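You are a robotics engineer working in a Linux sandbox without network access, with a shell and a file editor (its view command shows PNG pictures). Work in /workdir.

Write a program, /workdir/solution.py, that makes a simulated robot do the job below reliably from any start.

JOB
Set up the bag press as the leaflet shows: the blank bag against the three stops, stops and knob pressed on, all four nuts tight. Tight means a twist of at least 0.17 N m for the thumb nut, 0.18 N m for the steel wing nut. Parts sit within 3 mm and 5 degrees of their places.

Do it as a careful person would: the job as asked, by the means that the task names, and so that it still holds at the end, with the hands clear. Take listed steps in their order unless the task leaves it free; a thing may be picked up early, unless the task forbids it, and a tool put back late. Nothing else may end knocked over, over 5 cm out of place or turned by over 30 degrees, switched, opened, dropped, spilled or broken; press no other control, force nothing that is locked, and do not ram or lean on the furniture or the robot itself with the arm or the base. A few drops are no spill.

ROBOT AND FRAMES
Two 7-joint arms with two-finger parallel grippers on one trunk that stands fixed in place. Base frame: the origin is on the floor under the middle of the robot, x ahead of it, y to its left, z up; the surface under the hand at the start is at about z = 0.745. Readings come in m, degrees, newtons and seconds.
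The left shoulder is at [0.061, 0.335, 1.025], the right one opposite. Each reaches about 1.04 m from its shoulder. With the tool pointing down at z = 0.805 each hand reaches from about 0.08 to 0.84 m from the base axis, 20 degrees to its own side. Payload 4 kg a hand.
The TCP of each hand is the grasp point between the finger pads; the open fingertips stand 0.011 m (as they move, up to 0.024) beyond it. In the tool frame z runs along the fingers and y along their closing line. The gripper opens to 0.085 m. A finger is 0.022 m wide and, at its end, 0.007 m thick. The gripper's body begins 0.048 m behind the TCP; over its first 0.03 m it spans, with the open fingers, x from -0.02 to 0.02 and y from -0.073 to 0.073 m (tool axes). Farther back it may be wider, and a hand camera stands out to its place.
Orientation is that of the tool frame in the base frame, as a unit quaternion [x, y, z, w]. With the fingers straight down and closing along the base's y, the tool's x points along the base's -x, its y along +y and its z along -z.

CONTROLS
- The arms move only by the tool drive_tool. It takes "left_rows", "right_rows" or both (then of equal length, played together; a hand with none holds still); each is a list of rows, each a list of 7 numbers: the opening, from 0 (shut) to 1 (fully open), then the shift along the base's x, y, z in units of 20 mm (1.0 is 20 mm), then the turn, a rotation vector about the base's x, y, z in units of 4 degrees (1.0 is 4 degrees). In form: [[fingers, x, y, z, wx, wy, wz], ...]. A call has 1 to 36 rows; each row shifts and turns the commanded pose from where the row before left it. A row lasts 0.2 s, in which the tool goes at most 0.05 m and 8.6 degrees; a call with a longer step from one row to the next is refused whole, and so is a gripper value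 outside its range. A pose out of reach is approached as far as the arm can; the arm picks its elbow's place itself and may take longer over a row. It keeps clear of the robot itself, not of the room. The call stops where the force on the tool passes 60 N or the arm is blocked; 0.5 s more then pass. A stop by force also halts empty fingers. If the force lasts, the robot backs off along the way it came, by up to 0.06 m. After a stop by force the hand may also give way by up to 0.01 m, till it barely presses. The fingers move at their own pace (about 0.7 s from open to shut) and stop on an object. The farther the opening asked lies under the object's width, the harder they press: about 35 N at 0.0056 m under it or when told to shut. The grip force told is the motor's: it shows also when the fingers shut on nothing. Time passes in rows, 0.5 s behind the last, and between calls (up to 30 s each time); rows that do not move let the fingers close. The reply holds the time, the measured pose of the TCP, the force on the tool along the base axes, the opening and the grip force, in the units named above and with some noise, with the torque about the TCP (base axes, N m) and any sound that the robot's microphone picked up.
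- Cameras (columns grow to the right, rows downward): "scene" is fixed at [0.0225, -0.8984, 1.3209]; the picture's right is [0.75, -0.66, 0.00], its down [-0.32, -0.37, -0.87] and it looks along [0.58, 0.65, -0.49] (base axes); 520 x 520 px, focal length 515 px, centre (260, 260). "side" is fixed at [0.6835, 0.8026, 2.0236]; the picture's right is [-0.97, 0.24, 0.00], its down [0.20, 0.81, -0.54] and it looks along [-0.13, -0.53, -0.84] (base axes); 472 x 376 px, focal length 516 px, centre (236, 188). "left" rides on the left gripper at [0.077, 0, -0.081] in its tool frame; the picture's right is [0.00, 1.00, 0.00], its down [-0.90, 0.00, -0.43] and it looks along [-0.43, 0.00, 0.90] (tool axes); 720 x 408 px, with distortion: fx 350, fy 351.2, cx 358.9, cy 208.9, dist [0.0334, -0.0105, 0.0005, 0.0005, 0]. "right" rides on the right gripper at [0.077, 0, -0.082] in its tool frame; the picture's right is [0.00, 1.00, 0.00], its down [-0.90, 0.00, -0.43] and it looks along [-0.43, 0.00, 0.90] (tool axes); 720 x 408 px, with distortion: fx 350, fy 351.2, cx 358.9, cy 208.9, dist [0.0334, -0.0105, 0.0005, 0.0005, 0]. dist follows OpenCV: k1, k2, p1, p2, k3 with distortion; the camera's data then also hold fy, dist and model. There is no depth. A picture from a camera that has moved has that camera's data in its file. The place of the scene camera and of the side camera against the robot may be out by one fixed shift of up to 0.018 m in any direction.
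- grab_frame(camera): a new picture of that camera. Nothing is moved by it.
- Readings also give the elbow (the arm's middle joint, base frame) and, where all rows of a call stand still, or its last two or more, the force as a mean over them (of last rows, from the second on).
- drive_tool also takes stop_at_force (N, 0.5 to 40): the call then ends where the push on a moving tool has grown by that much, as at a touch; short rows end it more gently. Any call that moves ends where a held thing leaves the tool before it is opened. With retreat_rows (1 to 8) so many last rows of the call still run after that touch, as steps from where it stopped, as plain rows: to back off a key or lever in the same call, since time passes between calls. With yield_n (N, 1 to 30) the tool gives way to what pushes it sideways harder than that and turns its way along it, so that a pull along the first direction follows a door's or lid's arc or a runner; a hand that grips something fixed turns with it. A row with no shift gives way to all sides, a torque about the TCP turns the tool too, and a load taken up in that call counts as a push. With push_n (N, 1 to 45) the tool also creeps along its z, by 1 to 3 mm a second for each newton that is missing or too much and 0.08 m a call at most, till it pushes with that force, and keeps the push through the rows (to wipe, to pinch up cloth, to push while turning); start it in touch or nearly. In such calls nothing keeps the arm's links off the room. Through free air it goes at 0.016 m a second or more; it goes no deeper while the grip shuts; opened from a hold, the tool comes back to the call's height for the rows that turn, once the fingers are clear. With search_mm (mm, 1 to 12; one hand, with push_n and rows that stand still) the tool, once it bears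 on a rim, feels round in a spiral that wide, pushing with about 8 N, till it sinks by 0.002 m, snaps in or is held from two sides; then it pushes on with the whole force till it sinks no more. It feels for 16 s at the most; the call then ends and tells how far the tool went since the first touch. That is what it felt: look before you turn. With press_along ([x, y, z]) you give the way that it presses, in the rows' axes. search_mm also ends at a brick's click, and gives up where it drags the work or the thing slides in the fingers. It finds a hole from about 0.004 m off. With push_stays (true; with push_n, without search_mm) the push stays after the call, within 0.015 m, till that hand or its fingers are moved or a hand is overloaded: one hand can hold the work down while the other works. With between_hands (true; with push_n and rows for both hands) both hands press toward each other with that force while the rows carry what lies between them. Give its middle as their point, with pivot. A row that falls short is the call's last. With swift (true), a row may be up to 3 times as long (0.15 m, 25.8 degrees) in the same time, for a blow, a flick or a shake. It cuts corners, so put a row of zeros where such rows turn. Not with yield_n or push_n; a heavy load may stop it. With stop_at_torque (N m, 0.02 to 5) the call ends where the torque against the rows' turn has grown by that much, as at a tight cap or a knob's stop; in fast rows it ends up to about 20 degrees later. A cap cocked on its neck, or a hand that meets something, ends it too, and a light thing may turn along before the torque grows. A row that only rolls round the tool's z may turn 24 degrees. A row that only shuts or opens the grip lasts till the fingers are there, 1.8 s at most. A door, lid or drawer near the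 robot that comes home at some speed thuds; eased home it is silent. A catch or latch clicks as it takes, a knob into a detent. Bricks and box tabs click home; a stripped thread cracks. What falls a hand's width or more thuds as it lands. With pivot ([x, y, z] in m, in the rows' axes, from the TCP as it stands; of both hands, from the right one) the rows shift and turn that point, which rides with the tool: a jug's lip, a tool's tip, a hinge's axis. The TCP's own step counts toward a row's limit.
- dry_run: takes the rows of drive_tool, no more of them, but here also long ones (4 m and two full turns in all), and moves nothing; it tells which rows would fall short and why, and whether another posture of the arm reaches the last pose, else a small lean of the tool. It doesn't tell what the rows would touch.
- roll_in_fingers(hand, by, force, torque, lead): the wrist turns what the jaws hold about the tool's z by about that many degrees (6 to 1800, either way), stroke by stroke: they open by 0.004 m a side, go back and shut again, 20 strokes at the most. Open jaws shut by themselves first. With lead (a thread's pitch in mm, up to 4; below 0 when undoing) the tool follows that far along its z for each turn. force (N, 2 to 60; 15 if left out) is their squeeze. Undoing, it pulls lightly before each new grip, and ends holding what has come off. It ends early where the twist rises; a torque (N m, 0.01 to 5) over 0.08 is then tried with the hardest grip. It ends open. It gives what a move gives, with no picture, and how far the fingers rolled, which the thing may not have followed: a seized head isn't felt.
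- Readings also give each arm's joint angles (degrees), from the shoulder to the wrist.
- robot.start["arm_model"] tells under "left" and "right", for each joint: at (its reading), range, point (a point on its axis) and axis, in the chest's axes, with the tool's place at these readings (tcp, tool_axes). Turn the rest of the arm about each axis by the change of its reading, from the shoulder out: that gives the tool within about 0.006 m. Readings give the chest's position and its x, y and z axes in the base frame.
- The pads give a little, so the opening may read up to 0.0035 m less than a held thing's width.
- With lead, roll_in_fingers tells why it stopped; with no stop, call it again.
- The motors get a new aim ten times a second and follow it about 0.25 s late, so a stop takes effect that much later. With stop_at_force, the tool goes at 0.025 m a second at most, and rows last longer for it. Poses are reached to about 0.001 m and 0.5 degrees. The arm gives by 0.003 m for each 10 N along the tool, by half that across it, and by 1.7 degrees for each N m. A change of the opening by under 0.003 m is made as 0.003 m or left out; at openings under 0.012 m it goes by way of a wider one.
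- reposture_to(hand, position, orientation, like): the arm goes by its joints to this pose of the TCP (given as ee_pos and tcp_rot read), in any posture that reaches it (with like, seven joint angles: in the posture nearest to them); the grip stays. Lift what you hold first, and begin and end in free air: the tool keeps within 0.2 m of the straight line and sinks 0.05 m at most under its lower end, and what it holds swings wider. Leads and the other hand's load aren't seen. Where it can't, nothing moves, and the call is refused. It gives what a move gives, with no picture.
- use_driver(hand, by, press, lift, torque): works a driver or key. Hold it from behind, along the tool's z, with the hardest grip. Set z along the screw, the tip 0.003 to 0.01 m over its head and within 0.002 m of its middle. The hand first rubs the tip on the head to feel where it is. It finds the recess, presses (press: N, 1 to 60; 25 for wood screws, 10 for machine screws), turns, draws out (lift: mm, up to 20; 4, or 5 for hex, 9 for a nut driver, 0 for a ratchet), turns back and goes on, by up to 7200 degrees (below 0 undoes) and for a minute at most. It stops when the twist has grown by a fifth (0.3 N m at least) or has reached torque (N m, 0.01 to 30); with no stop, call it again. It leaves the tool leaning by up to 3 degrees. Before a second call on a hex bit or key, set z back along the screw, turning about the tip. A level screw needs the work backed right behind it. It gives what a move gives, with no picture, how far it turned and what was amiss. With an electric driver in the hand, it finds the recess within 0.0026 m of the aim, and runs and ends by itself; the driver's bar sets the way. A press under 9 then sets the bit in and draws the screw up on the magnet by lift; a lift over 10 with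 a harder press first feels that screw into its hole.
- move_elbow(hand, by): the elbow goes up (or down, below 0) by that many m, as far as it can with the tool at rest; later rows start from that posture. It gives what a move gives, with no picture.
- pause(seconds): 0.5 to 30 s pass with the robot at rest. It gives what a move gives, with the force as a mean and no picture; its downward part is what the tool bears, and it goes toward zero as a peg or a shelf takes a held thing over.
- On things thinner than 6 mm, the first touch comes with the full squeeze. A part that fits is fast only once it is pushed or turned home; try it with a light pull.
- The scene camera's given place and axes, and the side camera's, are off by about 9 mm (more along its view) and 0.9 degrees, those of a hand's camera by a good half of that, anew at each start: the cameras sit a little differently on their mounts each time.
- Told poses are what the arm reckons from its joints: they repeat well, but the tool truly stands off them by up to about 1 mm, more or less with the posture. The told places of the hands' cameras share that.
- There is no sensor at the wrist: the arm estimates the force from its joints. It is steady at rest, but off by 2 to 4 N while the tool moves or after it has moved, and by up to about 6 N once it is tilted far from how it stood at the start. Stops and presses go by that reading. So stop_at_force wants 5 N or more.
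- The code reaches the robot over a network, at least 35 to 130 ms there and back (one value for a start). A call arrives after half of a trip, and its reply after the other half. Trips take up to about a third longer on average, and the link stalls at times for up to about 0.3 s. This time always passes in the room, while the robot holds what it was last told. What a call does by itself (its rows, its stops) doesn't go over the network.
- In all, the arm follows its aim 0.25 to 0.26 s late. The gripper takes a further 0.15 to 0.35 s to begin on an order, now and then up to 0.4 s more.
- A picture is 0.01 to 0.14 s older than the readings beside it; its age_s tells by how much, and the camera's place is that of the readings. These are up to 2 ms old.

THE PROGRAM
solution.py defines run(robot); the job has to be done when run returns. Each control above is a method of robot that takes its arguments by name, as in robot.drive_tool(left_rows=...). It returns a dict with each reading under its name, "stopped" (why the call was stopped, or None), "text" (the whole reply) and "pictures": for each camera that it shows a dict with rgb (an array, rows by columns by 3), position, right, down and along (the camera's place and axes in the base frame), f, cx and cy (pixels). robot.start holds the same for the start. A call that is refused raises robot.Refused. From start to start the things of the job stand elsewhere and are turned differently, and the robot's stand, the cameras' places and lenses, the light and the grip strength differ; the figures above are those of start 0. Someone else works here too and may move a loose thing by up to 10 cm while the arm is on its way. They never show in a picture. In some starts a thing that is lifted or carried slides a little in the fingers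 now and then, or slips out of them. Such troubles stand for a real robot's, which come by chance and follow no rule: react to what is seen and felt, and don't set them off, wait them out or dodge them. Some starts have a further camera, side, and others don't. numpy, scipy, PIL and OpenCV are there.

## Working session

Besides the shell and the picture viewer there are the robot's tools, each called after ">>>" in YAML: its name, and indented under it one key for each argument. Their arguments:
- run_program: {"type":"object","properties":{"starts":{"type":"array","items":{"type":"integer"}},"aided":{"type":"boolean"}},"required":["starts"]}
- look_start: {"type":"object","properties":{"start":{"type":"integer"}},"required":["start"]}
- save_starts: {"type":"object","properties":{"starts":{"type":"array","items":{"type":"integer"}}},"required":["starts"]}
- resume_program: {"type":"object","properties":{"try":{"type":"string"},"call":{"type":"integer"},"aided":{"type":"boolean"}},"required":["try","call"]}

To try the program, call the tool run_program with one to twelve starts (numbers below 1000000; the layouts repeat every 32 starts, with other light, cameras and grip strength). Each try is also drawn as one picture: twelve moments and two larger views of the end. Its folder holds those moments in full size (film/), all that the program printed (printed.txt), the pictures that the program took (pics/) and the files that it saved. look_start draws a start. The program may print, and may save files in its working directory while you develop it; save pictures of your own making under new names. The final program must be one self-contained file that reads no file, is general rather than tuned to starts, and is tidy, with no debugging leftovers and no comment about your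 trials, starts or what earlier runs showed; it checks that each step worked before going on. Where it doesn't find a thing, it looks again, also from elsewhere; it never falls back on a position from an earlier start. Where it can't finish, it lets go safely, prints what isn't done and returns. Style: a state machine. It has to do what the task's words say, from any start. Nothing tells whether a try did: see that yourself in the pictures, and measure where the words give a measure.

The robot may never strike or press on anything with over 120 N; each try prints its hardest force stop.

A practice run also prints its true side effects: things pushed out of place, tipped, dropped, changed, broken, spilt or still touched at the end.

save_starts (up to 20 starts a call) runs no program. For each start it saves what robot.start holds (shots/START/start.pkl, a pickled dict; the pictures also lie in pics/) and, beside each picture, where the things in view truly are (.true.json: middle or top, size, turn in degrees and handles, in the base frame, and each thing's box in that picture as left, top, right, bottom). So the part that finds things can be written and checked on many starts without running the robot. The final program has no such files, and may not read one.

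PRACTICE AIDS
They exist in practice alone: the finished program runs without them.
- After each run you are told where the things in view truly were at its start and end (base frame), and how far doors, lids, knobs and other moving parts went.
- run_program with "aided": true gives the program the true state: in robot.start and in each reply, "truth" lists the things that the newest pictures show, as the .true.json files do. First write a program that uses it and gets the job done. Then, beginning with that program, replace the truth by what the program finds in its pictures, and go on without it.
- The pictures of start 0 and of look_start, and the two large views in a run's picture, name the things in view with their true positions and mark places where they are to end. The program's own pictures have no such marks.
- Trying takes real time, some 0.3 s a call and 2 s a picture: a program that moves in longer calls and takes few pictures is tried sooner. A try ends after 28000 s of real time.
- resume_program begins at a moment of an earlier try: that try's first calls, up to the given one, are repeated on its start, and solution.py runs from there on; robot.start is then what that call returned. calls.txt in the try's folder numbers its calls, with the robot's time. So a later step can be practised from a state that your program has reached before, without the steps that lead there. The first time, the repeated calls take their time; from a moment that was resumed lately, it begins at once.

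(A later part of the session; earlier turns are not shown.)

```bash
cd /workdir && cat src/f_world.py; cat src/c_arm.py
```

```text
# ---------------------------------------------------------------- what is known of the bench

RESTING, FREE = (6, 6, 0.8, 0.7, 0.7, 15), (6, 6, 5, 15, 15, 15)
DOUBTFUL, SURE = 0.6, 0.85
BENCH, BAG_CORNER = (-570, 570, -215, 380), (-480, -180, 20, 290)
STANDING = Pose((0, 0, 0.061), turn(X, 93))


def best(things):
    return max(things, key=lambda thing: thing.rating, default=None)


def nearest_resting(kind, pose):
    """The resting that is most like this pose, and the thing's own direction that points up in it."""
    ways = [(resting, same.R.T @ resting.R[2]) for resting in kind.restings for same in kind.same]
    return min(ways, key=lambda way: angle_between(way[1], pose.R[2]))


class World:
    """The things found so far, each where it was last seen."""

    def __init__(self):
        self.things, self.hunches = [], []
        self.plate = self.mat = None

    def all(self, *kinds):
        return [thing for thing in self.things if thing.kind in kinds]

    def one(self, kind):
        return self.plate if kind is PLATE else self.all(kind)[0]

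    def loose(self, *kinds):
        return [thing for thing in self.all(*kinds) if not thing.seated]

    def others(self, *things):
        return [thing for thing in self.things if thing not in things]

    def forget(self, *things):
        self.things = self.others(*things)

    def without(self, *things):
        world = copy.copy(self)
        world.forget(*things)
        return world

    def missing(self, kind):
        return len(self.all(kind)) < kind.count

    def area(self, x0, x1, y0, y1, z, cell):
        """A chart of this part of the bench, given in mm in the plate's frame."""
        corners = self.plate.pose(box(x0, x1, y0, y1, 0, 0) * MM)
        return Chart(corners.min(0), corners.max(0), z, cell)

    def ground(self, points, *but):
        """The height of the bench, the mat, the plate or the screen under the points."""
        level = np.full(len(points), BENCH_LEVEL)
        for surface in (self.mat, self.plate):
            inside = (np.abs(surface.pose.inv(points)[:, :2]) < surface.shape.corners[:, :2].max(0)).all(1)
            level[inside] = surface.pose.p[2]
        for screen in self.all(SCREEN):
            if screen not in but and screen.pose.tilt < 5:
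                beyond_mesh = (np.abs(screen.pose.inv(points)[:, :2]) - (0.08, 0.075)).max(1)
                level = np.where(beyond_mesh < 0.02, screen.pose.p[2] + 0.02 * (beyond_mesh > 0), level)
        return level

    def levels(self, place, reach):
        """The heights on which a thing near this place may lie."""
        return sorted(set(self.ground(place + lathe([(0, 0), (reach, 0)], sides=8))))

    def dress(self, views, *but):
        """The views, knowing of all things but these."""
        for view in views:
            view.surfaces = [surface for surface in (self.mat, self.plate) if surface]
        return [view.among(self.others(*but)) for view in views]

    def overlap(self, thing, *but):
        """The share of the thing that would lie inside other things."""
        points = thing.pose(thing.shape.points)
        inside = points[:, 2] < self.ground(points, thing, *but) - 4 * MM
        for other in self.others(thing, *but):
            if np.linalg.norm(other.place - thing.place) < other.shape.radius + thing.shape.radius:
                inside |= other.shape.contains(other.pose.inv(points), -0.5 * MM)
        return inside.mean()

    def clearance(self, boxes, pose, *but, enough=0.02):
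        """How far these boxes stay from the ground and from all things but these."""
        corners, back = pose(box_corners(boxes)), pose.inv
        gap = min(enough, (corners[:, 2] - self.ground(corners, *self.all(SCREEN))).min())
        things = [self.plate] + self.others(*but)
        roughly = box_gaps(back([thing.place for thing in things]), boxes) - [thing.shape.radius for thing in things]
        for thing in itertools.compress(things, roughly < gap):
            gap = min(gap, box_gaps((back @ thing.pose)(thing.shape.points), boxes).min(),
                      thing.shape.gaps(thing.pose.inv(corners)).min())
        return gap

    def has_room(self, thing, pose):
        """Whether the thing could stand here, on one level and clear of all else."""
        return (np.ptp(self.ground(pose(thing.shape.corners), thing)) < MM
                and self.clearance(thing.shape.boxes, pose.raised(0.02), thing) > 6 * MM
                and self.overlap(Thing(thing.kind, pose), thing) == 0)

    def nearest_obstacle(self, thing):
        """The loose part that crowds this one most, or None."""
        def room(other):
            points = other.pose(other.shape.points)
            apart = np.linalg.norm(points[:, :2] - thing.place[:2], axis=1) - (points[:, 2] - thing.place[2])
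            return apart.min() + 0.03 * other.troubles

        return min((other for other in self.loose(SQUEEGEE, BAR, *SMALL_KINDS) if other is not thing and room(other) < 0.08),
                   key=room, default=None)

    def free_spots(self, thing, wishes, highest=PLATE_LEVEL):
        """For each wished place, a level spot near it with room for the thing."""
        chart = self.area(*BENCH, 0, 5 * MM)
        level = self.ground(chart.grid.reshape(-1, 3), *self.all(SCREEN)).reshape(chart.shape).astype(np.float32)
        free = ((cv2.dilate(level, None) == cv2.erode(level, None)) & (level > MAT_LEVEL - MM) & (level < highest + MM)).astype(np.uint8)
        for other in self.others(thing):
            for piece in other.shape.pieces:
                cells = (other.pose(piece)[:, :2] - chart.low) / chart.cell
                cv2.fillConvexPoly(free, cv2.convexHull(np.round(cells[:, ::-1]).astype(np.int32)), 0)
        room = cv2.distanceTransform(free, cv2.DIST_L2, 3) * chart.cell - min(thing.shape.radius, 0.05)
        costs = [np.linalg.norm(chart.grid[..., :2] - wish[:2], axis=2) / 0.1 + 3 * ramp(room, 0.06, 0.01) + 9 * (room < 0.01)
                 for wish in wishes]
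        cells = {np.unravel_index(cost.argmin(), chart.shape) for cost in costs}
        return [np.r_[chart.grid[cell][:2], level[cell]] for cell in sorted(cells)]

    # ------------------------------------------------------------ small parts

    def likeliest(self, sightings):
        """The sightings in order: first the one that is best borne out, explains most, and lies as things do."""
        most = max(thing.evidence for thing in sightings) + 1

        def likelihood(thing):
            resting, up = nearest_resting(thing.kind, thing.pose)
            on_a_step = len(self.levels(thing.place, thing.shape.radius)) > 1
            propped = ramp(angle_between(up, thing.pose.R[2]), 2, 6) * (0.03 if on_a_step else 0.1)
            return (thing.rating + 0.3 * np.log((thing.evidence + 1) / most) + 0.08 * (resting is thing.kind.restings[0])
                    - propped - self.overlap(thing))

        return sorted(sightings, key=likelihood, reverse=True)

    def settle(self, thing, eye):
        """Slides the thing along the line of sight till it touches the ground; pictures tell its distance least well."""
        up = nearest_resting(thing.kind, thing.pose)[1]
        if angle_between(up, thing.pose.R[2]) < 4 and thing.kind in SMALL_KINDS:
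            thing.pose = thing.pose.turned(Rotation.align_vectors([Z], [thing.pose.R @ up])[0].as_matrix(), thing.place)
        points = thing.pose(thing.shape.points)
        gaps = [(points[:, 2] - self.ground(points + shift, thing)).min() for shift in lathe([(0, 0), (2 * MM, 0)], sides=4)]
        gap, sight = min(gaps, key=abs), unit(eye - thing.place)
        if abs(gap) < 5 * MM:
            thing.pose = thing.pose.shifted(-gap * sight / sight[2])

    def identify(self, views, kinds, place, thorough=False, hints=()):
        """The small part of one of these kinds that best explains what shows at this place."""
        views = nearest_views(views, place, 3)
        if not views:
            return None
        levels = self.levels(place, 0.015)

        def guesses(ways, count):
            ranked = {kind: silhouette_guesses(views, kind, place, ways(kind)) for kind in kinds}
            most = max(found[0][0] for found in ranked.values())
            return [(kind, pose) for kind in kinds for cover, pose in ranked[kind][:count] if cover >= min(0.6 * most, most)]

        found = [sighting(views, kind, fit(views[:2], kind.shape, pose, RESTING, (5, 3, 2)))
                 for kind, pose in guesses(lambda kind: [way.raised(z) for way in kind.restings for z in levels], 14)]
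        found += [sighting(views, thing.kind, fit(views, thing.shape, thing.pose, RESTING)) for thing in hints]
        found = self.likeliest(found)[:4]
        if len(views) > 1 and found[0].rating > 0.4:
            found += [sighting(views, thing.kind, fit(views, thing.shape, thing.pose, FREE, (5, 4, 3, 2, 2))) for thing in found]
            if thorough and best(found).rating < 1:
                found += [sighting(views, kind, fit(views, kind.shape, pose, FREE, (8, 6, 4, 3, 2, 2)))
                          for kind, pose in guesses(lambda kind: [way.raised(levels[0]) for way in kind.leanings], 40)]
        return self.likeliest(found)[0]

    def spot_small_parts(self, views, kinds, anywhere=False, patience=12):
        """Adds the missing parts of these kinds that the views clearly show; unclear patches become hunches."""
        flat = self.all(BAG, SCREEN) if anywhere else []
        chart, tried = self.area(*BENCH, MAT_LEVEL + 8 * MM, 1.5 * MM), []
        for tone, place in colour_patches(self.dress(views, *flat), chart, sorted({kind.tone for kind in kinds})):
            alike = lookalikes(tone)
            taken = any(np.linalg.norm((thing.place - place)[:2]) < thing.shape.radius for thing in self.all(*SMALL_KINDS))
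            again = any(alike == kinds_tried and np.linalg.norm(place - there) < 0.012 for kinds_tried, there in tried)
            printed = not anywhere and any((np.abs(screen.pose.inv(place)[:2]) < 0.1).all() for screen in self.all(SCREEN))
            if taken or again or printed or not patience or not any(self.missing(kind) for kind in alike if kind in kinds):
                continue
            tried.append((alike, place))
            place = np.r_[place[:2], self.ground(place[None])[0] + 8 * MM]
            thing = self.identify(self.dress(views, *flat), alike, place)
            if not (thing and self.admit(thing, SURE)):
                self.hunches.append((thing.rating - 0.05 * len(self.hunches) if thing else 0.0, alike, place))
                patience -= 1

    def admit(self, thing, least):
        """Adds a sighting that is good enough; if there are then too many of its kind, the worst one goes."""
        if thing.rating < least or self.overlap(thing) > 0.2:
            return False
        self.things.append(thing)
        self.forget(*sorted(self.all(thing.kind), key=lambda other: (other.seated, other.rating))[:-thing.kind.count])
        return True

    # ------------------------------------------------------------ large things

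    def sight(self, views, kind, pose, slack):
        """A sighting of a large thing near this pose."""
        near = clearest_views(self.dress(views), kind.shape, pose, 4 if kind.shape.radius < 0.2 else len(views))
        return sighting(near, kind, fit(near, kind.shape, pose, slack, (8, 5, 3, 2, 2)))

    def sight_large(self, views, kind, restings, area, yaws, count=5):
        """Sightings of a large thing that rests in one of these ways within the area."""
        found = []
        for resting in restings:
            points = resting(kind.shape.points)
            lengths = np.array([np.sum(np.abs(points[:, 2] - z) < 2 * MM) for z in points[:, 2]])
            height = points[lengths > 0.5 * lengths.max(), 2].max()
            middle = resting.inv(points[np.abs(points[:, 2] - height) < 2 * MM].mean(0))
            for pose in outline_candidates(self.dress(views), kind.shape, resting, height, area, yaws, count):
                for flip in (0, 180) if np.ptp(yaws) > 150 and kind is not SCREEN else (0,):
                    found.append(self.sight(views, kind, pose.turned(turn(Z, flip), pose(middle)), (8, 8, 0.3, 0.7, 0.7, 3)))
        return found

    def pin_score(self, views, screen, pose):
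        """How well the views show the screen's pin where this pose puts it."""
        pin = Shape(SCREEN_PINS, step=0.7)
        views = clearest_views(self.dress(views, screen), pin, pose, 4)
        return edge_score(views, pin, fit(views, pin, pose, (1, 1, 0.3, 0.01, 0.01, 0.01), (3, 2)))

    def spot_large(self, views, kind, area=BENCH, all_ways=False, hints=()):
        """Adds this large loose thing if the views show it within the area."""
        restings = kind.restings if all_ways or kind is SQUEEGEE else kind.restings[:1]
        yaws = range(0, 180, 2 if kind.shape.radius > 0.1 else 4)
        chart = self.area(*area, MAT_LEVEL, 2.5 * MM)
        if kind is BAG:
            yaw = round(self.plate.pose.yaw)
            found = self.sight_large(views, BAG, [STANDING], chart, range(yaw - 30, yaw + 31, 2))
            found += [self.sight(views, BAG, best(found).pose @ placed(x * MM), RESTING) for x in (-24, -12, 12, 24)]
        else:
            found = self.sight_large([view.among([self.plate]) for view in views], kind, restings, chart, yaws)
        if all_ways:
            found += self.sight_large(views, kind, restings, self.area(-150, 150, -150, 150, PLATE_LEVEL, 2.5 * MM), yaws)
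        found += [self.sight(views, kind, pose, slack) for pose in hints for slack in (RESTING, FREE)]
        thing = best(thing for thing in found if self.overlap(thing) < 0.15)
        if not thing or thing.rating < DOUBTFUL + 0.1 * (kind is BAR):
            return None
        if kind is SCREEN:
            thing.pose = max((thing.pose @ way for way in TWO_WAYS), key=lambda pose: self.pin_score(views, thing, pose))
        if kind is BAG and thing.pose.tilt > 60:
            self.things.append(Thing(BAG_STAND, placed(*thing.pose((0, -0.05, 0))[:2], MAT_LEVEL, thing.pose.yaw)))
        self.things.append(thing)
        return thing

    def spot_again(self, views, thing):
        """Looks for the thing at its last place; tells whether it is there, else it is forgotten."""
        self.forget(thing, *self.all(BAG_STAND) * (thing.kind is BAG and thing.pose.tilt > 60))
        if thing.kind in SMALL_KINDS:
            seen = self.spot_at(views, lookalikes(thing.kind.tone), thing.place, [thing])
        else:
            x, y, _ = self.plate.pose.inv(thing.place) / MM
            seen = self.spot_large(views, thing.kind, (x - 120, x + 120, y - 120, y + 120), thing.troubles > 0, [thing.pose])
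        if seen and seen.kind is thing.kind:
            thing.pose, thing.rating = seen.pose, seen.rating
            self.things = self.others(seen) + [thing]
        return thing in self.things

    def spot_at(self, views, kinds, place, hints=()):
        """Adds the small part that close views show at this place, and returns it."""
        thing = self.identify(self.dress(views), kinds, place, True, hints)
        if thing:
            self.settle(thing, np.mean([view.pose.p for view in views], 0))
        return thing if thing and self.admit(thing, SURE) else None

    def spot_plate(self, views):
        """Finds the plate roughly; till the mat and the leaflet are found, all the room behind it counts as taken."""
        middle = colour_peak(views, "green", Chart((0.1, -0.6), (1.1, 0.6), PLATE_LEVEL, 6 * MM), 0.29)
        plate = best(self.sight_large(views, PLATE, [placed(z=PLATE_THICKNESS)],
                                      Chart(middle - 0.05, middle + 0.05, MAT_LEVEL, 3 * MM), range(-120, -59, 2)))
        if plate and plate.rating > DOUBTFUL:
            self.plate = Thing(PLATE, placed(*plate.pose.p[:2], PLATE_LEVEL, plate.pose.yaw))
            self.mat = Thing(MAT, self.plate.pose.raised(-PLATE_THICKNESS))
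            self.things = [Thing(EASEL, self.mat.pose @ placed(x, 0.17)) for x in (-0.05, 0.05)]

    def plate_near(self, views, pose):
        """A sighting of the plate within a few centimetres of this pose."""
        near = clearest_views(views, PLATE_SHAPE, pose, 6)
        pose = fit(near, PLATE_SHAPE, pose, (15, 15, 0.05, 0.005, 0.005, 2), (14, 8, 5, 3))
        pose = slid_onto_edges(near, WHOLE_PLATE_SHAPE, pose, 0.027)
        pose = fit(views, WHOLE_PLATE_SHAPE, pose, (2, 2, 0.05, 0.005, 0.005, 0.5), (3, 2, 2))
        return sighting(near, PLATE, placed(*pose.p[:2], PLATE_LEVEL, pose.yaw))

    def track_plate(self, views):
        """Finds where the plate has been shifted to; what is fitted to it has gone along."""
        riders = [self.plate] + self.all(PINS) + [thing for thing in self.things if thing.seated]
        yaw, middle = round(self.plate.pose.yaw), self.plate.pose.p[:2]
        found = [self.plate_near(self.dress(views, *self.all(PINS)), self.plate.pose)]
        if found[0].rating < SURE:
            views = self.dress(views, *riders)
            chart = Chart(middle - 0.12, middle + 0.12, MAT_LEVEL, 3 * MM)
            found += [self.plate_near(views, pose) for pose in
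                      outline_candidates(views, PLATE_SHAPE, placed(z=PLATE_THICKNESS), PLATE_THICKNESS, chart, range(yaw - 20, yaw + 21, 2), 3)]
        seen = best(found)
        log("plate", (seen.pose.p - self.plate.pose.p) / MM, seen.pose.yaw - self.plate.pose.yaw, [it.rating for it in found])  #DEV
        if seen.rating > DOUBTFUL:
            motion = seen.pose @ self.plate.pose.inv
            for thing in riders:
                thing.pose = motion @ thing.pose

    def spot_fixtures(self, views):
        """Finds the plate exactly, the mat under it and the leaflet's easel behind it."""
        self.things = []
        self.plate.pose = self.plate_near(views, self.plate.pose).pose
        yaw = round(self.plate.pose.yaw)
        mat = best(self.sight_large(views, MAT, [placed(z=MAT_THICKNESS)],
                                    self.area(-200, 200, -150, 200, BENCH_LEVEL, 3 * MM), range(yaw - 6, yaw + 7), 3))
        self.mat.pose = placed(*mat.pose.p[:2], MAT_LEVEL, mat.pose.yaw)
        feet = outline_candidates(views, LEAFLET_SHAPE, Pose(), 3 * MM, self.area(-250, 250, 165, 330, MAT_LEVEL, 2.5 * MM),
                                  np.arange(yaw - 8, yaw + 8, 0.5), 3)
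        near = clearest_views(views, LEAFLET_SHAPE, feet[0], 8)
        leaflet = best(sighting(near, LEAFLET, fit(near, LEAFLET_SHAPE, foot @ placed(x * MM), (10, 5, 0.3, 0.1, 0.1, 1), (12, 6, 3)))
                       for foot in feet for x in range(-60, 61, 12))
        self.things = [Thing(PINS, self.plate.pose), Thing(EASEL, leaflet.pose)]
        return min(mat.rating, leaflet.rating) > DOUBTFUL

    def spot_loose_things(self, views, kinds, all_ways=False):
        """Adds what is missing of these kinds, the large ones first."""
        for kind in kinds:
            if kind not in SMALL_KINDS and self.missing(kind):
                self.spot_large(views, kind, BAG_CORNER if kind is BAG and not all_ways else BENCH, all_ways)
        if any(self.missing(kind) for kind in kinds if kind in SMALL_KINDS):
            self.spot_small_parts(views, [kind for kind in kinds if kind in SMALL_KINDS], all_ways)


# ---------------------------------------------------------------- the arms

def tool_rotation(yaw, lean=(0, 0, 0)):
    """The tool pointing down with its camera toward the yaw, then leant by a level rotation vector."""
    return Rotation.from_rotvec(lean, degrees=True).as_matrix() @ turn(Z, yaw) @ DOWN


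def yaw_and_lean(R):
    lean = unit(np.cross(-Z, R[:, 2])) * angle_between(-Z, R[:, 2])
    return heading(Rotation.from_rotvec(lean, degrees=True).inv().apply(R[:, 0])), lean


def distance(a, b):
    """One figure for how far two poses lie apart: a degree counts as a millimetre."""
    return np.linalg.norm(a.p - b.p) + np.linalg.norm(rotation_vector(a.R @ b.R.T)) * MM


class Arm:
    """One arm with its gripper and its camera."""

    def __init__(self, robot, side):
        self.robot, self.side = robot, side
        self.outward = -Y if side == "right" else Y
        self.shoulder = SHOULDER * (1, self.outward[1], 1)
        self.easy_spot = 0.75 * self.shoulder + 0.45 * X
        self.read(robot.start)
        self.aim, self.yaw = self.pose, yaw_and_lean(self.pose.R)[0]
        self.asked_opening = self.opening
        self.told_camera = self.pose.inv @ View(robot.start["pictures"][side]).told
        self.mount, self.grey = Pose(), np.ones(3)

    def read(self, reply):
        def value(name):
            return np.array(reply[f"{self.side}_{name}"], float)

        self.reply = reply
        self.pose = Pose(value("ee_pos"), Rotation.from_quat(value("tcp_rot")).as_matrix())
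        self.opening, self.force, self.torque = float(value("opening")), value("contact_force"), value("ft_torque")
        self.elbow = value("elbow")

    def posture(self, p, R):
        """With the elbow upright: the wrist's distance from the shoulder, and its twist, bend and winding."""
        def signed(a, b, about):
            return np.degrees(np.arctan2((np.cross(a, b) * about).sum(-1), (a * b).sum(-1)))

        along = R[..., 2]
        reach = p - WRIST_BEHIND * along - self.shoulder
        span = np.linalg.norm(reach, axis=-1, keepdims=True)
        elbow_axis = unit(np.cross(Z, reach))
        cosine = np.clip((span ** 2 + FOREARM ** 2 - UPPER_ARM ** 2) / (2 * span * FOREARM), -1, 1)
        forearm = (cosine * reach - np.sqrt(1 - cosine ** 2) * np.cross(reach, elbow_axis)) / span
        hinge = unit(np.cross(forearm, along))
        return span[..., 0], signed(elbow_axis, hinge, forearm), signed(forearm, along, hinge), signed(hinge, -R[..., 1], -along)

    def strain(self, p, R):
        """How awkward these poses are for the arm: 0 where it is at ease, infinite out of its reach."""
        span, twist, bend, wind = self.posture(p, R)
        strain = (ramp(span, 0.7, 0.726) + ramp(span, 0.3, 0.255) + 2 * ramp(bend, 22, 8) + ramp(bend, 100, 112)
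                  + ramp(np.abs(twist), 60, 115) + 0.3 * ramp(np.abs(wind), 90, 155) + 2 * ramp(np.abs(wind), 155, 180))
        return np.where((span > 0.255) & (span < 0.726) & (bend < 112) & (np.abs(twist) < 115), strain, np.inf)

    def winding(self, pose, yaw):
        """How far the wrist is wound at this pose with this unwrapped yaw."""
        plain = yaw - heading(pose.p - WRIST_BEHIND * pose.R[:, 2] - self.shoulder)
        return plain + np.clip(wrap(self.posture(pose.p, pose.R)[3] - plain), -60, 60)

    def course(self, waypoints, pace=0.045, swing=8.0):
        """Poses from the aim through the waypoints, a row apart, each with its unwrapped yaw."""
        here, yaw = self.aim, self.yaw
        steps = []
        for there in waypoints:
            lean = yaw_and_lean(here.R)[1]
            new_yaw, new_lean = yaw_and_lean(there.R)
            new_yaw = yaw + wrap(new_yaw - yaw)
            if np.linalg.norm(there.p - here.p) > 0.1 or abs(new_yaw - yaw) > 20:
                new_yaw -= 360 * round(self.winding(there, new_yaw) / 360)
            sweep = abs(new_yaw - yaw) + np.linalg.norm(new_lean - lean)
            count = int(np.ceil(max(np.linalg.norm(there.p - here.p) / pace, sweep / swing, 1e-6)))
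            for s in np.arange(1, count + 1) / count:
                part_yaw = yaw + s * (new_yaw - yaw)
                steps.append((Pose(here.p + s * (there.p - here.p), tool_rotation(part_yaw, lean + s * (new_lean - lean))), part_yaw))
            here, yaw = there, new_yaw
        return steps

    def rows(self, poses):
        return [[float(np.clip(self.asked_opening / FULL_OPENING, 0, 1)), *((b.p - a.p) / 0.02).tolist(),
                 *(rotation_vector(b.R @ a.R.T) / 4).tolist()] for a, b in zip([self.aim] + poses, poses)]

    def drive(self, rows, **options):
        self.read(self.robot.drive_tool(**{f"{self.side}_rows": rows}, **options))
        return self.reply["stopped"]

    def take_pose_as_aim(self):
        """After a call that ended elsewhere than planned: the last joint tells which way the wrist is wound."""
        self.aim, self.yaw = self.pose, yaw_and_lean(self.pose.R)[0]
        wound = -self.outward[1] * self.reply[f"{self.side}_joint angles"][6]
        self.yaw += 360 * round((wound - self.winding(self.pose, self.yaw)) / 360)

    def move(self, *waypoints, opening=None, pace=0.045, swing=8.0, **options):
        """Goes through the waypoints; tells whether nothing stopped it.  The aim follows the robot's commanded pose."""
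        if opening is not None:
            self.asked_opening = opening
        steps = self.course(waypoints, pace, swing)
        for first in range(0, len(steps), 36):
            poses = [pose for pose, _ in steps[first:first + 36]]
            stopped = self.drive(self.rows(poses), **options)
            if stopped and "row's line" in stopped and "stop_at_force" in options:
                along = unit(poses[-1].p - ([self.aim] + poses)[-2].p)
                self.aim = poses[-1].shifted(along * (along @ (self.pose.p - poses[-1].p)))
                return False
            if stopped or "now the measured one" in self.reply["text"]:
                self.take_pose_as_aim()
                return False
            self.aim, self.yaw = steps[first + len(poses) - 1]
        log_miss(self)  #DEV
        return True

    def trim(self):
        """In free air, takes up half of what the aim and the measured pose have drifted apart."""
        half_turn = Rotation.from_rotvec(rotation_vector(self.pose.R @ self.aim.R.T) / 2, degrees=True).as_matrix()
        self.aim = Pose((self.aim.p + self.pose.p) / 2, half_turn @ self.aim.R)

    def set_opening(self, opening):
        self.asked_opening = opening
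        self.drive(self.rows([self.aim]))

    def let_go(self, opening):
        """Opens the fingers; tells the twist about the upright that they bore till then."""
        twist = self.torque[2]
        self.set_opening(opening)
        return twist - self.torque[2]

    def feel_down(self, force):
        """Presses down, and feels round in a spiral where it bears on a rim."""
        self.drive(self.rows([self.aim] * 2), push_n=force, search_mm=4, press_along=[0, 0, -1])
        self.take_pose_as_aim()

    def raise_elbow(self):
        """Brings the elbow back upright if it has swung aside."""
        reach = self.pose.p - WRIST_BEHIND * self.pose.R[:, 2] - self.shoulder
        along = unit(reach)
        bulge = self.elbow - self.shoulder - along * (along @ (self.elbow - self.shoulder))
        upright = unit(Z - along * along[2]) * np.linalg.norm(bulge)
        if angle_between(bulge, upright) > 25 and upright[2] - bulge[2] > 0.012:
            self.read(self.robot.move_elbow(hand=self.side, by=float(upright[2] - bulge[2])))
            self.take_pose_as_aim()

    def unwind(self):
        """From free air, goes by its joints to an easy posture high over the bench."""
        home = Pose(self.shoulder + (0.36, 0, 0.09), DOWN)
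        self.read(self.robot.reposture_to(hand=self.side, position=home.p.tolist(), like=[0, 15, 0, 85, 0, 80, 0],
                                          orientation=Rotation.from_matrix(home.R).as_quat().tolist()))
        self.aim, self.yaw = home, 0.0

    def picture(self):
        return self.robot.grab_frame(camera=self.side)["pictures"][self.side]

    def view(self, picture, opening=None):
        view = View(picture, self.mount, self.grey)
        view.hand = view.told @ self.told_camera.inv
        view.blockers = [(finger_shape(round((opening or self.opening) / MM)), view.hand, 0.6 * MM)]
        return view

    def look(self):
        return self.view(self.picture())
```

```bash
cd /workdir && cat src/b_things.py src/e_find.py; cat rv.py; cat lg.py; cat conf.sh
```

```text
# ---------------------------------------------------------------- kinds of things

ROUND = [placed(yaw=yaw) for yaw in range(0, 360, 15)]
TWO_WAYS = [Pose(), placed(yaw=180)]


class Kind:
    """A kind of thing: its shape, its pieces' colours, and the motions that leave it the same.

    A pinch is a way to grip it: the middle between the pads, the closing line, the width (mm) and a cost.
    The fingers may take it askew by one of its skews; it then swings square to them as it is lifted.
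    """

    def __init__(self, name, shape, tones, pinches=(), same=(Pose(),), count=1, skews=(0,)):
        self.name, self.shape, self.pinches, self.same, self.count, self.skews = name, shape, pinches, same, count, skews
        self.tone = tones[0]
        self.spots = [(tone, *self._face_spots(piece))
                      for tone, piece in zip(itertools.chain(tones, itertools.repeat(tones[-1])), shape.pieces) if tone]

    def _face_spots(self, piece):
        """Points spread over a piece's bare faces, with their normals."""
        hull, random = ConvexHull(piece), np.random.default_rng(0)
        a, b, c = piece[hull.simplices].transpose(1, 0, 2)
        area = np.linalg.norm(np.cross(b - a, c - a), axis=1)
        face = random.choice(len(area), int(np.clip(area.sum() / (8 * MM) ** 2, 6, 80)), p=area / area.sum())
        points = np.einsum("nk,nkd->nd", random.dirichlet((1, 1, 1), len(face)), piece[hull.simplices[face]])
        normals = hull.equations[face, :3]
        bare = ~self.shape.contains(points + 0.2 * MM * normals)
        for centre, _, radius in self.shape.marks:
            bare &= np.linalg.norm(points - centre, axis=1) > radius + MM
        return points[bare], normals[bare]

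    def lying(self, downs, apart):
        """It on the level z = 0 with its middle over the origin, once for each distinct one of its own directions down."""
        found = []
        for down in downs:
            if all(angle_between(same.R @ down, -pose.R[2]) > apart for same in self.same for pose in found):
                R = Rotation.align_vectors([-Z], [down])[0].as_matrix()
                found.append(Pose(np.r_[-(R @ self.shape.centre)[:2], -(self.shape.corners @ R[2]).min()], R))
        return found

    def restings(self):
        """The ways in which it stays lying on a level surface; upright comes first."""
        low, high = self.shape.corners.min(0), self.shape.corners.max(0)
        inside = low + (high - low) * np.random.default_rng(0).random((4000, 3))
        corners = self.shape.corners - inside[self.shape.contains(inside)].mean(0)
        downs = []
        for *down, height in sorted(np.unique(ConvexHull(corners).equations.round(6), axis=0), key=lambda plane: plane[2]):
            foot = self.lying([np.array(down)], 0)[0].R @ corners[corners @ down + height > -0.05 * MM].T
            if ConvexHull(foot[:2].T, qhull_options="QJ").equations[:, 2].max() < 0.03 * height:
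                downs.append(np.array(down))
        return self.lying(downs, 9)

    def holds(self):
        return Grasps(self, False)

    def takes(self):
        return Grasps(self, True) if any(self.skews) else self.holds

    def leanings(self):
        """All the other ways in which it may lie when something props it up."""
        return self.lying(unit(np.random.default_rng(0).normal(size=(300, 3))), 24)


class Grasps:
    """All poses of the tool, in a thing's frame, at which the fingers hold one of its pinches, or else take it."""

    def __init__(self, kind, taking):
        found = []
        for middle, axis, width, cost in kind.pinches:
            across, middle = Z if axis[2] == 0 else np.cross(axis, X), np.array(middle) * MM
            for side, angle, depth in itertools.product((1, -1), range(0, 360, 5), (0, 2.5, 5, 8, 11)):
                along = turn(axis, angle) @ -across
                tool = Pose(middle + (depth * MM - fingertip(width * MM)) * along, np.c_[np.cross(side * axis, along), side * axis, along])
                if box_gaps(tool.inv(kind.shape.points[::2]), hand_boxes((width + 4) * MM)).min() > 1.2 * MM:
                    for skew in kind.skews:
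                        pose = tool.turned(turn(tool.R[:, 0], skew * taking), middle)
                        found.append((pose.p, pose.R, (width + abs(skew * taking) / 3) * MM, cost + 1.2 * ((depth - 9) / 9) ** 2 + abs(skew) / 6))
        self.p, self.R, self.width, self.cost = map(np.array, zip(*found))

    def __getitem__(self, index):
        return Pose(self.p[index], self.R[index])

    def at(self, poses):
        """The tool's places and rotations, by grasp and by pose of the thing."""
        p, R = np.array([pose.p for pose in poses]), np.array([pose.R for pose in poses])
        return p + np.einsum("sij,gj->gsi", R, self.p), R @ self.R[:, None]


class Thing:
    def __init__(self, kind, pose, rating=0.0):
        self.kind, self.shape, self.pose, self.rating = kind, kind.shape, pose, rating
        self.seated, self.evidence, self.troubles, self.in_hand = False, 0.0, 0, None

    @property
    def place(self):
        return self.pose(self.shape.centre)

    @property
    def telling_line(self):
        """The line of sight that shows how it lies: the two ends of a stop differ only by a hole."""
        return self.pose.R[:, 2] if self.kind is STOP else Z


PLATE = Kind("plate", PLATE_SHAPE, ["green", "wood"])
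PINS = Kind("plate's pins", PINS_SHAPE, [None])
MAT = Kind("mat", MAT_SHAPE, ["plain"])
LEAFLET = Kind("leaflet", LEAFLET_SHAPE, ["plain"])
EASEL = Kind("leaflet's easel", EASEL_SHAPE, [None])
HOLDER = Kind("holder", HOLDER_SHAPE, ["wood"])
BAG_STAND = Kind("bag's stand", BAG_STAND_SHAPE, ["wood"])
STOP = Kind("stop", STOP_SHAPE, ["yellow"], [((0, 0, 10), X, 18, 0)], ROUND, 3)
REST = Kind("rest", REST_SHAPE, ["white"], [((0, 0, 13), X, 32, 0), ((0, 0, 13), Y, 16, 0.2), ((0, 0, 11), Z, 22, 0.5)], count=2)
BLOCK = Kind("hinge block", BLOCK_SHAPE, ["blue"],
             [((0, 6, 12), X, 24, 0), ((0, -2.5, 12), Y, 56, 0.6), ((0, 7, 10.5), Z, 21, 0.5)], count=2)
BAR = Kind("hinge bar", BAR_SHAPE, ["plain"], [((0, 8, 14), Y, 16, 0), ((0, 8, 11), Z, 22, 0.5)], skews=(0, -6, 6, -12, 12, -16, 16))
KEEPER = Kind("keeper", KEEPER_SHAPE, ["black"],
              [((0, 7, 4.5), X, 24, 0), ((0, -12, 4.5), X, 24, 0.5), ((0, -3, 4.5), Y, 56, 0.6), ((0, -3, 4.5), Z, 9, 0.5)],
              [Pose(), Pose((0, 0, 9 * MM), turn(Y, 180))], 2)
THUMB_NUT = Kind("thumb nut", THUMB_NUT_SHAPE, ["yellow"], [((0, 0, 10.6), X, 23.4, 0)], ROUND, 2)
BAG = Kind("bag", BAG_SHAPE, ["plain"], [((x, 47, 0.5), Z, 4, abs(x) / 150) for x in (-80, -40, 0, 40)], skews=(0, -4, 4, -8, 8))
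SCREEN = Kind("screen", SCREEN_SHAPE, ["wood"] * 4 + ["green", None],
              [((-90, 0, 12), X, 20, 0), ((90, 0, 12), X, 20, 0), ((0, 85, 12), Y, 20, 0.3)])
JAW = Kind("jaw", JAW_SHAPE, ["red"], [((0, -2, 4.2), X, 24, 0), ((0, -6, 4.2), Y, 40, 0.6), ((0, -10, 4.2), Z, 8.3, 0.5)], count=2)
WING_NUT = Kind("wing nut", WING_NUT_SHAPE, ["steel"], [((0, 0, 8), Y, 15, 0), ((0, 0, 17), X, 39.4, 1)], TWO_WAYS, 2)
KNOB = Kind("knob", KNOB_SHAPE, ["black"], [((0, 0, 19), X, 24, 0)], ROUND)
SQUEEGEE = Kind("squeegee", SQUEEGEE_SHAPE, ["wood", "orange"],
                [((0, 0, 55), Y, 17.2, 0), ((40, 0, 50), Y, 17.2, 0.7), ((25, 0, 32.8), Z, 65.6, 0.5)], TWO_WAYS)
SMALL_KINDS = [STOP, REST, BLOCK, KEEPER, THUMB_NUT, JAW, WING_NUT, KNOB]
LOOSE_KINDS = [BAG, SCREEN, SQUEEGEE, HOLDER, BAR] + SMALL_KINDS


def lookalikes(tone):
    return [kind for kind in SMALL_KINDS if kind.tone == tone or {kind.tone, tone} == {"white", "steel"}]


# ---------------------------------------------------------------- finding large things by their outlines

def slope_field(image, covered):
    """Edge strength from 0 to 1, with twice the edge's direction as its phase."""
    image = np.log(image.astype(np.float32) + 20)
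    square = -((cv2.Sobel(image, -1, 0, 1, scale=0.25) + 1j * cv2.Sobel(image, -1, 1, 0, scale=0.25)) ** 2).mean(2)
    return square / (np.abs(square) + (2 * EDGE_CONTRAST) ** 2) * cv2.erode(covered.astype(np.float32), np.ones((3, 3)))


def edge_field(views, chart):
    """The slope field over the chart, averaged over the views."""
    total, count = np.zeros(chart.shape, np.complex64), np.zeros(chart.shape, np.float32)
    fine = Chart(chart.low, chart.high, chart.z, chart.cell / 2)
    for view in views:
        pixels, covered = fine.pixels(view)
        field = slope_field(view.sample(pixels), covered)
        real, imaginary, weight = (cv2.GaussianBlur(a.astype(np.float32), (0, 0), 1)[::2, ::2] for a in (field.real, field.imag, covered))
        total += real + 1j * imaginary
        count += weight
    return total / (count + 0.3)


def outline_candidates(views, shape, resting, height, area, yaws, count):
    """Poses within the area at which the shape's edges at this height coincide with edges in the pictures."""
    points, tangents = resting(shape.points), shape.tangents @ resting.R.T
    rim = (np.abs(points[:, 2] - height) < 2.5 * MM) & (np.abs(tangents[:, 2]) < 0.2) & ~shape.smooth
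    points, tangents = (a[rim, 0] + 1j * a[rim, 1] for a in (points, tangents))
    lengthwise = (tangents ** 2 * np.mean(tangents ** 2).conj()).real >= 0
    weights = np.where(lengthwise, lengthwise.sum(), (~lengthwise).sum()) ** -0.8
    border = int(np.abs(points).max() / area.cell) + 2
    chart = Chart(area.low - border * area.cell, area.high + border * area.cell, area.z + height, area.cell)
    size = [fft.next_fast_len(n) for n in chart.shape]
    spectrum = fft.fft2(edge_field(views, chart), size)
    best, best_yaw = np.zeros(area.shape, np.float32), np.zeros(area.shape)
    for yaw in yaws:
        spin = np.exp(1j * np.radians(yaw))
        cells = points * spin / chart.cell
        template = np.zeros(size, np.complex64)
        np.add.at(template, (np.round(cells.real).astype(int), np.round(cells.imag).astype(int)), weights * (tangents * spin) ** 2)
        match = fft.ifft2(spectrum * fft.fft2(template).conj()).real[border:border + area.shape[0], border:border + area.shape[1]]
        best_yaw[match > best] = yaw
        best = np.maximum(best, match)
    return [placed(*area.grid[row, column], best_yaw[row, column]) @ resting for row, column in peaks(best, 3, 0)[:count]]


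def slid_onto_edges(views, shape, pose, reach):
    """The pose, slid along its own x and y to where the shape's edges are best borne out; parallel edges mislead a plain fit."""
    for axis in pose.R.T[:2]:
        pose = max((pose.shifted(by * axis) for by in np.arange(-reach, reach + MM, 1.5 * MM)), key=lambda it: edge_score(views, shape, it))
    return pose


def colour_peak(views, tone, chart, size):
    """The middle of the square of this size that shows most of the colour."""
    total, count = np.zeros(chart.shape, np.float32), np.full(chart.shape, 1e-3, np.float32)
    for view in views:
        pixels, covered = chart.pixels(view)
        total += view.sample(pixels, view.likeness(tone)) * covered
        count += covered
    share = cv2.blur(total / count, (round(size / chart.cell),) * 2, borderType=cv2.BORDER_CONSTANT)
    return chart.grid[np.unravel_index(share.argmax(), share.shape)]


def peaks(image, apart, least):
    """(row, column) of the local maxima, the highest first."""
    found = np.argwhere((image == cv2.dilate(image, np.ones((2 * apart + 1,) * 2, np.uint8))) & (image > least))
    return found[np.argsort(-image[tuple(found.T)])]


# ---------------------------------------------------------------- rating a supposed thing

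def facing(view, shape, pose, points, normals):
    """Which of the shape's surface points the view shows well."""
    eye = pose.inv(view.pose.p)
    shown = (unit(eye - points) * normals).sum(1) > 0.3
    shown[shown] = view.sees(pose(points[shown])) & ~shape.hides(points[shown], eye)
    return shown


def colour_score(views, kind, pose):
    """The share of the thing's visible surface that has its colour."""
    likeness = [np.zeros(1)]
    for view in views:
        for tone, points, normals in kind.spots:
            shown = facing(view, kind.shape, pose, points, normals)
            if shown.any():
                likeness.append(view.sample(view.project(pose(points[shown]))[None], view.likeness(tone))[0])
    return np.concatenate(likeness).mean()


def hole_score(views, shape, pose):
    """From 1 where the holes that should show do so, to -1 where they don't."""
    votes = []
    for view in views:
        for centre, normal, radius in shape.marks:
            if facing(view, shape, pose, centre[None], normal[None])[0]:
                u = unit(np.cross(normal, (0.6, 0.7, 0.4)))
                ring = np.array([turn(normal, a) @ u for a in range(0, 360, 45)]) * radius
                inner, outer = view.sample(view.project(pose(centre + [0.45 * ring, 1.55 * ring]))).sum(2) + 30
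                votes.append(2 * ramp(np.median(outer) / inner.mean(), 1.05, 1.35) - 1)
    return sum(votes) / (len(votes) + 1)


def sighting(views, kind, pose):
    """A supposed thing, rated by how well the pictures bear it out: about 1 where it truly is."""
    good, total = edge_support(views, kind.shape, pose)
    thing = Thing(kind, pose, good / (total + 3) + 0.4 * colour_score(views, kind, pose) + 0.15 * hole_score(views, kind.shape, pose))
    thing.evidence = good
    return thing


# ---------------------------------------------------------------- finding small things by their colour

def colour_patches(views, chart, tones):
    """Places where a patch of a small part's colour, size and crispness shows: (tone, place), the clearest first."""
    blur = lambda image, size: cv2.GaussianBlur(image, (0, 0), size / chart.cell)
    total, count = np.zeros((len(tones) + 1,) + chart.shape, np.float32), np.full(chart.shape, 1e-3, np.float32)
    for view in views:
        pixels, covered = chart.pixels(view)
        slope = slope_field(view.sample(pixels), covered)
        crispness = blur(np.abs(slope), 9 * MM) - np.hypot(blur(slope.real, 9 * MM), blur(slope.imag, 9 * MM))
        weight = blur(covered.astype(np.float32), 5 * MM) ** 4 * covered * (0.25 / np.linalg.norm(chart.grid - view.pose.p, axis=2)) ** 4
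        total += np.array([crispness] + [view.sample(pixels, view.likeness(tone)) for tone in tones]) * weight
        count += weight
    crispness, *likenesses = total / count
    found = []
    for tone, likeness in zip(tones, likenesses):
        strength = (blur(likeness, 7 * MM) - blur(likeness, 25 * MM)) * ramp(crispness, 0.05, 0.25)
        found += [(strength[row, column], tone, chart.grid[row, column])
                  for row, column in peaks(strength, round(0.012 / chart.cell), 0.07)]
    return [(tone, place) for _, tone, place in sorted(found, key=lambda patch: -patch[0])]


def nearest_views(views, place, count):
    """The nearest few views that show the place and its surroundings."""
    around = place + box(-15, 15, -15, 15, 0, 10) * MM
    showing = ([view for view in views if view.sees(around).mean() > 0.8]
               or [view for view in views if view.sees((around + place) / 2).mean() > 0.6])
    return sorted(showing, key=lambda view: np.linalg.norm(view.pose.p - place))[:count]


def clearest_views(views, shape, pose, count):
    """The few views that show most of the shape from nearest."""
    points = pose(shape.points[::max(1, len(shape.points) // 60)])
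    shares = np.array([view.sees(points).mean() for view in views])
    merits = shares / [np.linalg.norm(view.pose.p - pose(shape.centre)) for view in views]
    return [views[i] for i in np.argsort(-merits)[:count] if shares[i] > 0.15]


def silhouette_guesses(views, kind, place, restings):
    """For each way of resting, the turns and places at which the thing best covers its colour in the first view."""
    view = views[0]
    middle = view.project(place)
    half = int(view.focal[0] * (kind.shape.radius + 4 * MM) / ((place - view.pose.p) @ view.pose.R[:, 2]) * 1.2)
    roam = max(8, half // 2)
    origin = np.round(middle).astype(int) - half
    likeness = cv2.getRectSubPix((view.likeness(kind.tone) - 0.4) * view.open_area, (2 * (half + roam) + 1,) * 2, tuple(origin + half + 0.0))
    guesses = []
    for resting in restings:
        period = 360 // sum(angle_between(same.R @ resting.R[2], resting.R[2]) < 1 for same in kind.same)
        tries = []
        for yaw in range(0, period, 15):
            pose = placed(*place[:2], 0, yaw) @ resting
            mask = view.silhouette(kind.shape, pose, origin, 2 * half + 1)
            _, cover, _, corner = cv2.minMaxLoc(cv2.matchTemplate(likeness, mask, cv2.TM_CCORR))
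            centre = pose(kind.shape.centre)
            moved = view.on_level(view.project(centre) + corner - roam, centre[2])[0]
            tries.append((cover, pose.shifted(moved - centre)))
        covers = np.array([cover for cover, _ in tries])
        local = np.flatnonzero((covers >= np.roll(covers, 1)) & (covers >= np.roll(covers, -1)))
        guesses += [tries[i] for i in sorted(local, key=lambda i: -covers[i])[:4]]
    return sorted(guesses, key=lambda guess: -guess[0])
"""reload a dev run: job at a checkpoint, views at calls"""
import sys,os,glob,json,pickle,re
import lib; from lib import *
from dev import montage
_KINDS={k.name:k for k in list(vars(lib).values()) if isinstance(k,Kind)}
_CLS={c.__name__:c for c in (Pose,Thing,World,Arm,Step,Transfer)}
def _unpack(o,memo):
    if isinstance(o,tuple) and o and isinstance(o[0],str) and o[0]=='@kind': return _KINDS[o[1]]
    if isinstance(o,dict) and '@cls' in o:
        if id(o) not in memo:
            x=memo[id(o)]=object.__new__(_CLS[o['@cls']]); vars(x).update({k:_unpack(v,memo) for k,v in o.items() if k!='@cls'})
            if isinstance(x,Thing): x.shape=x.kind.shape
        return memo[id(o)]
    if isinstance(o,(list,tuple)): return type(o)(_unpack(v,memo) for v in o)
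    return o
def R(run): return run if '/' in run else '/workdir/runs/'+run
def job(run,call):
    name,d=pickle.load(open(f'{R(run)}/ck_{call:04d}.pkl','rb')); memo={}
    j=object.__new__(Job); vars(j).update({k:_unpack(v,memo) for k,v in d.items()}); j.name=name
    for a in j.arms: a.easy_spot=0.75*a.shoulder+0.45*X
    vars(j).setdefault('obstacle',None); return j
def cks(run): return [int(f[-8:-4]) for f in sorted(glob.glob(R(run)+'/ck_*.pkl'))]
import functools
@functools.cache
def _map(run):
    calls=[int(l.split()[0]) for l in open(R(run)+'/calls.txt') if 'grab_frame' in l]
    fs=sorted(glob.glob(R(run)+'/pics/*.png'),key=lambda f:int(os.path.basename(f).split('_')[0]))
    fs=[f for f in fs if not os.path.basename(f).startswith('000_')]
    return dict(zip(calls[len(calls)-len(fs):],fs))
def pics(run,lo=0,hi=10**6):
    return [(n,f[:-4].split('_')[-1]) for n,f in _map(run).items() if lo<n<=hi and f[:-4].split('_')[-1] in('left','right')]
def picture(run,n,cam):
    f=_map(run)[n][:-4]; p=json.load(open(f+'.json')); p['rgb']=cv2.imread(f+'.png')[:,:,::-1].copy(); return p
def view(j,run,n,cam,opening=None):
    a=[a for a in j.arms if a.side==cam][0]; return a.view(picture(run,n,cam),opening)
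def states(run):
    out=[]
    for l in open(R(run)+'/log.txt'):
        m=re.match(r'(\w+) (.*?) ?#(\d+) t(\d+) v(\d+)',l)
        if m: out.append((m[1],m[2],int(m[3])))
    return out
def draw(view,pairs,s=400,pad=12,gain=1.0,dots=True):
    uv=view.project(pairs[0][1](pairs[0][0].corners)); lo=np.maximum(uv.min(0)-pad,0).astype(int); hi=np.minimum(uv.max(0)+pad,view.size).astype(int)
    if (hi<=lo+2).any(): return np.zeros((10,10,3),np.uint8)
    if s>20: s=s/max(hi-lo)
    im=cv2.resize(cv2.convertScaleAbs(view.rgb[lo[1]:hi[1],lo[0]:hi[0],::-1],alpha=gain),None,fx=s,fy=s,interpolation=cv2.INTER_CUBIC)
    for (sh,po),c in zip(pairs*dots,[(255,0,255),(0,255,255),(0,0,255)]*9):
        for p in shown_edges(view,sh,po)[2]: cv2.circle(im,tuple(np.round(((p-lo+0.5)*s-0.5)*8).astype(int)),8,c,-1,cv2.LINE_AA,3)
    return im
def save(ims,cols,scale=1): montage(ims,cols,'/workdir/tmp/a.png',scale)
np.set_printoptions(precision=2,suppress=True,linewidth=200)
def tune(build,th,insts,passes=3,fixed=(),rng=(1.2,0.6,0.3)):
    """insts: (views,pose,slack,axes)"""
    th=dict(th)
    for it in range(passes):
        sh=build(**th)
        insts=[(V,fit(V,sh,p,sl,(6,4,3,2,2) if it==0 else (3,2,2),ax),sl,ax) for V,p,sl,ax in insts]
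        for k in th:
            if k in fixed: continue
            ds=np.linspace(-1,1,7)*rng[min(it,len(rng)-1)]; sc=[]
            for d in ds:
                s=build(**{**th,k:th[k]+d}); sc.append(sum(edge_score(V,s,p) for V,p,_,_ in insts))
            th[k]=round(th[k]+ds[np.argmax(sc)],2)
        print({k:float(v) for k,v in th.items()},round(max(sc)/len(insts),3))
    return build(**th),insts
def instances(runs,kindname,which=('carry','inspect','check')):
    out=[]
    for run in runs:
        S=states(run); C=cks(run)
        for i,(st,kind,n) in enumerate(S[:-1]):
            if kind!=kindname or st not in which or n>3000: continue
            if st=='carry':
                j=job(run,n); v=view(j,run,*pics(run,n)[0]); out.append(([v],v.hand@j.thing.in_hand,(1.5,.3,1.5,.3,1,.3),v.hand.R))
            elif st=='check':
                j=job(run,n); V=[view(j,run,*p,0.085) for p in pics(run,n,S[i+1][2])]
                if V: out.append((j.world.dress(V,j.thing),j.thing.pose,(3,3,2,.5,.5,3),np.eye(3)))
            elif S[i+1][0]=='plan':
                c=[x for x in S[i:i+4] if x[0]=='carry']
                if c:
                    j=job(run,c[0][2]); V=[view(j,run,*p,0.085) for p in pics(run,n,S[i+1][2])]
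                    out.append((j.world.dress(V,j.thing),j.thing.pose,(3,3,2,.5,.5,3),np.eye(3)))
    return out
import re,sys,glob
# lg.py RUNGLOB [from-regex [nlines]]
f=glob.glob(f'/workdir/runs/{sys.argv[1]}*/log.txt')[0]; L=open(f).read().split('\n')
if len(sys.argv)>2:
    i=next(i for i,l in enumerate(L) if re.search(sys.argv[2],l)); L=L[i:i+int(sys.argv[3]) if len(sys.argv)>3 else None]
def short(m):
    v=float(m[0]); return m[0]
for l in L:
    if 'move_elbow' in l or l.startswith(('choose','fasten')): continue
    l=re.sub(r'-0(?=[ \])])','0',l)
    if not re.match(r'\s+(transfer|inspect|hunch|plate \[0)',l): l=re.sub(r'(\d\.\d\d)\d+',r'\1',l)
    print(l.strip()[:200] if l.startswith(' ') else '>'+l)
#!/bin/bash
# conf.sh RUN CALL 'extra json' [hook]
printf '{"resume":["/workdir/runs/%s/ck_%04d.pkl"],%s}' $1 $2 "$3" > /workdir/tmp/conf.json; cd /workdir; ls runs/$1/ck_$(printf %04d $2).pkl; python3 build.py dev $4
```

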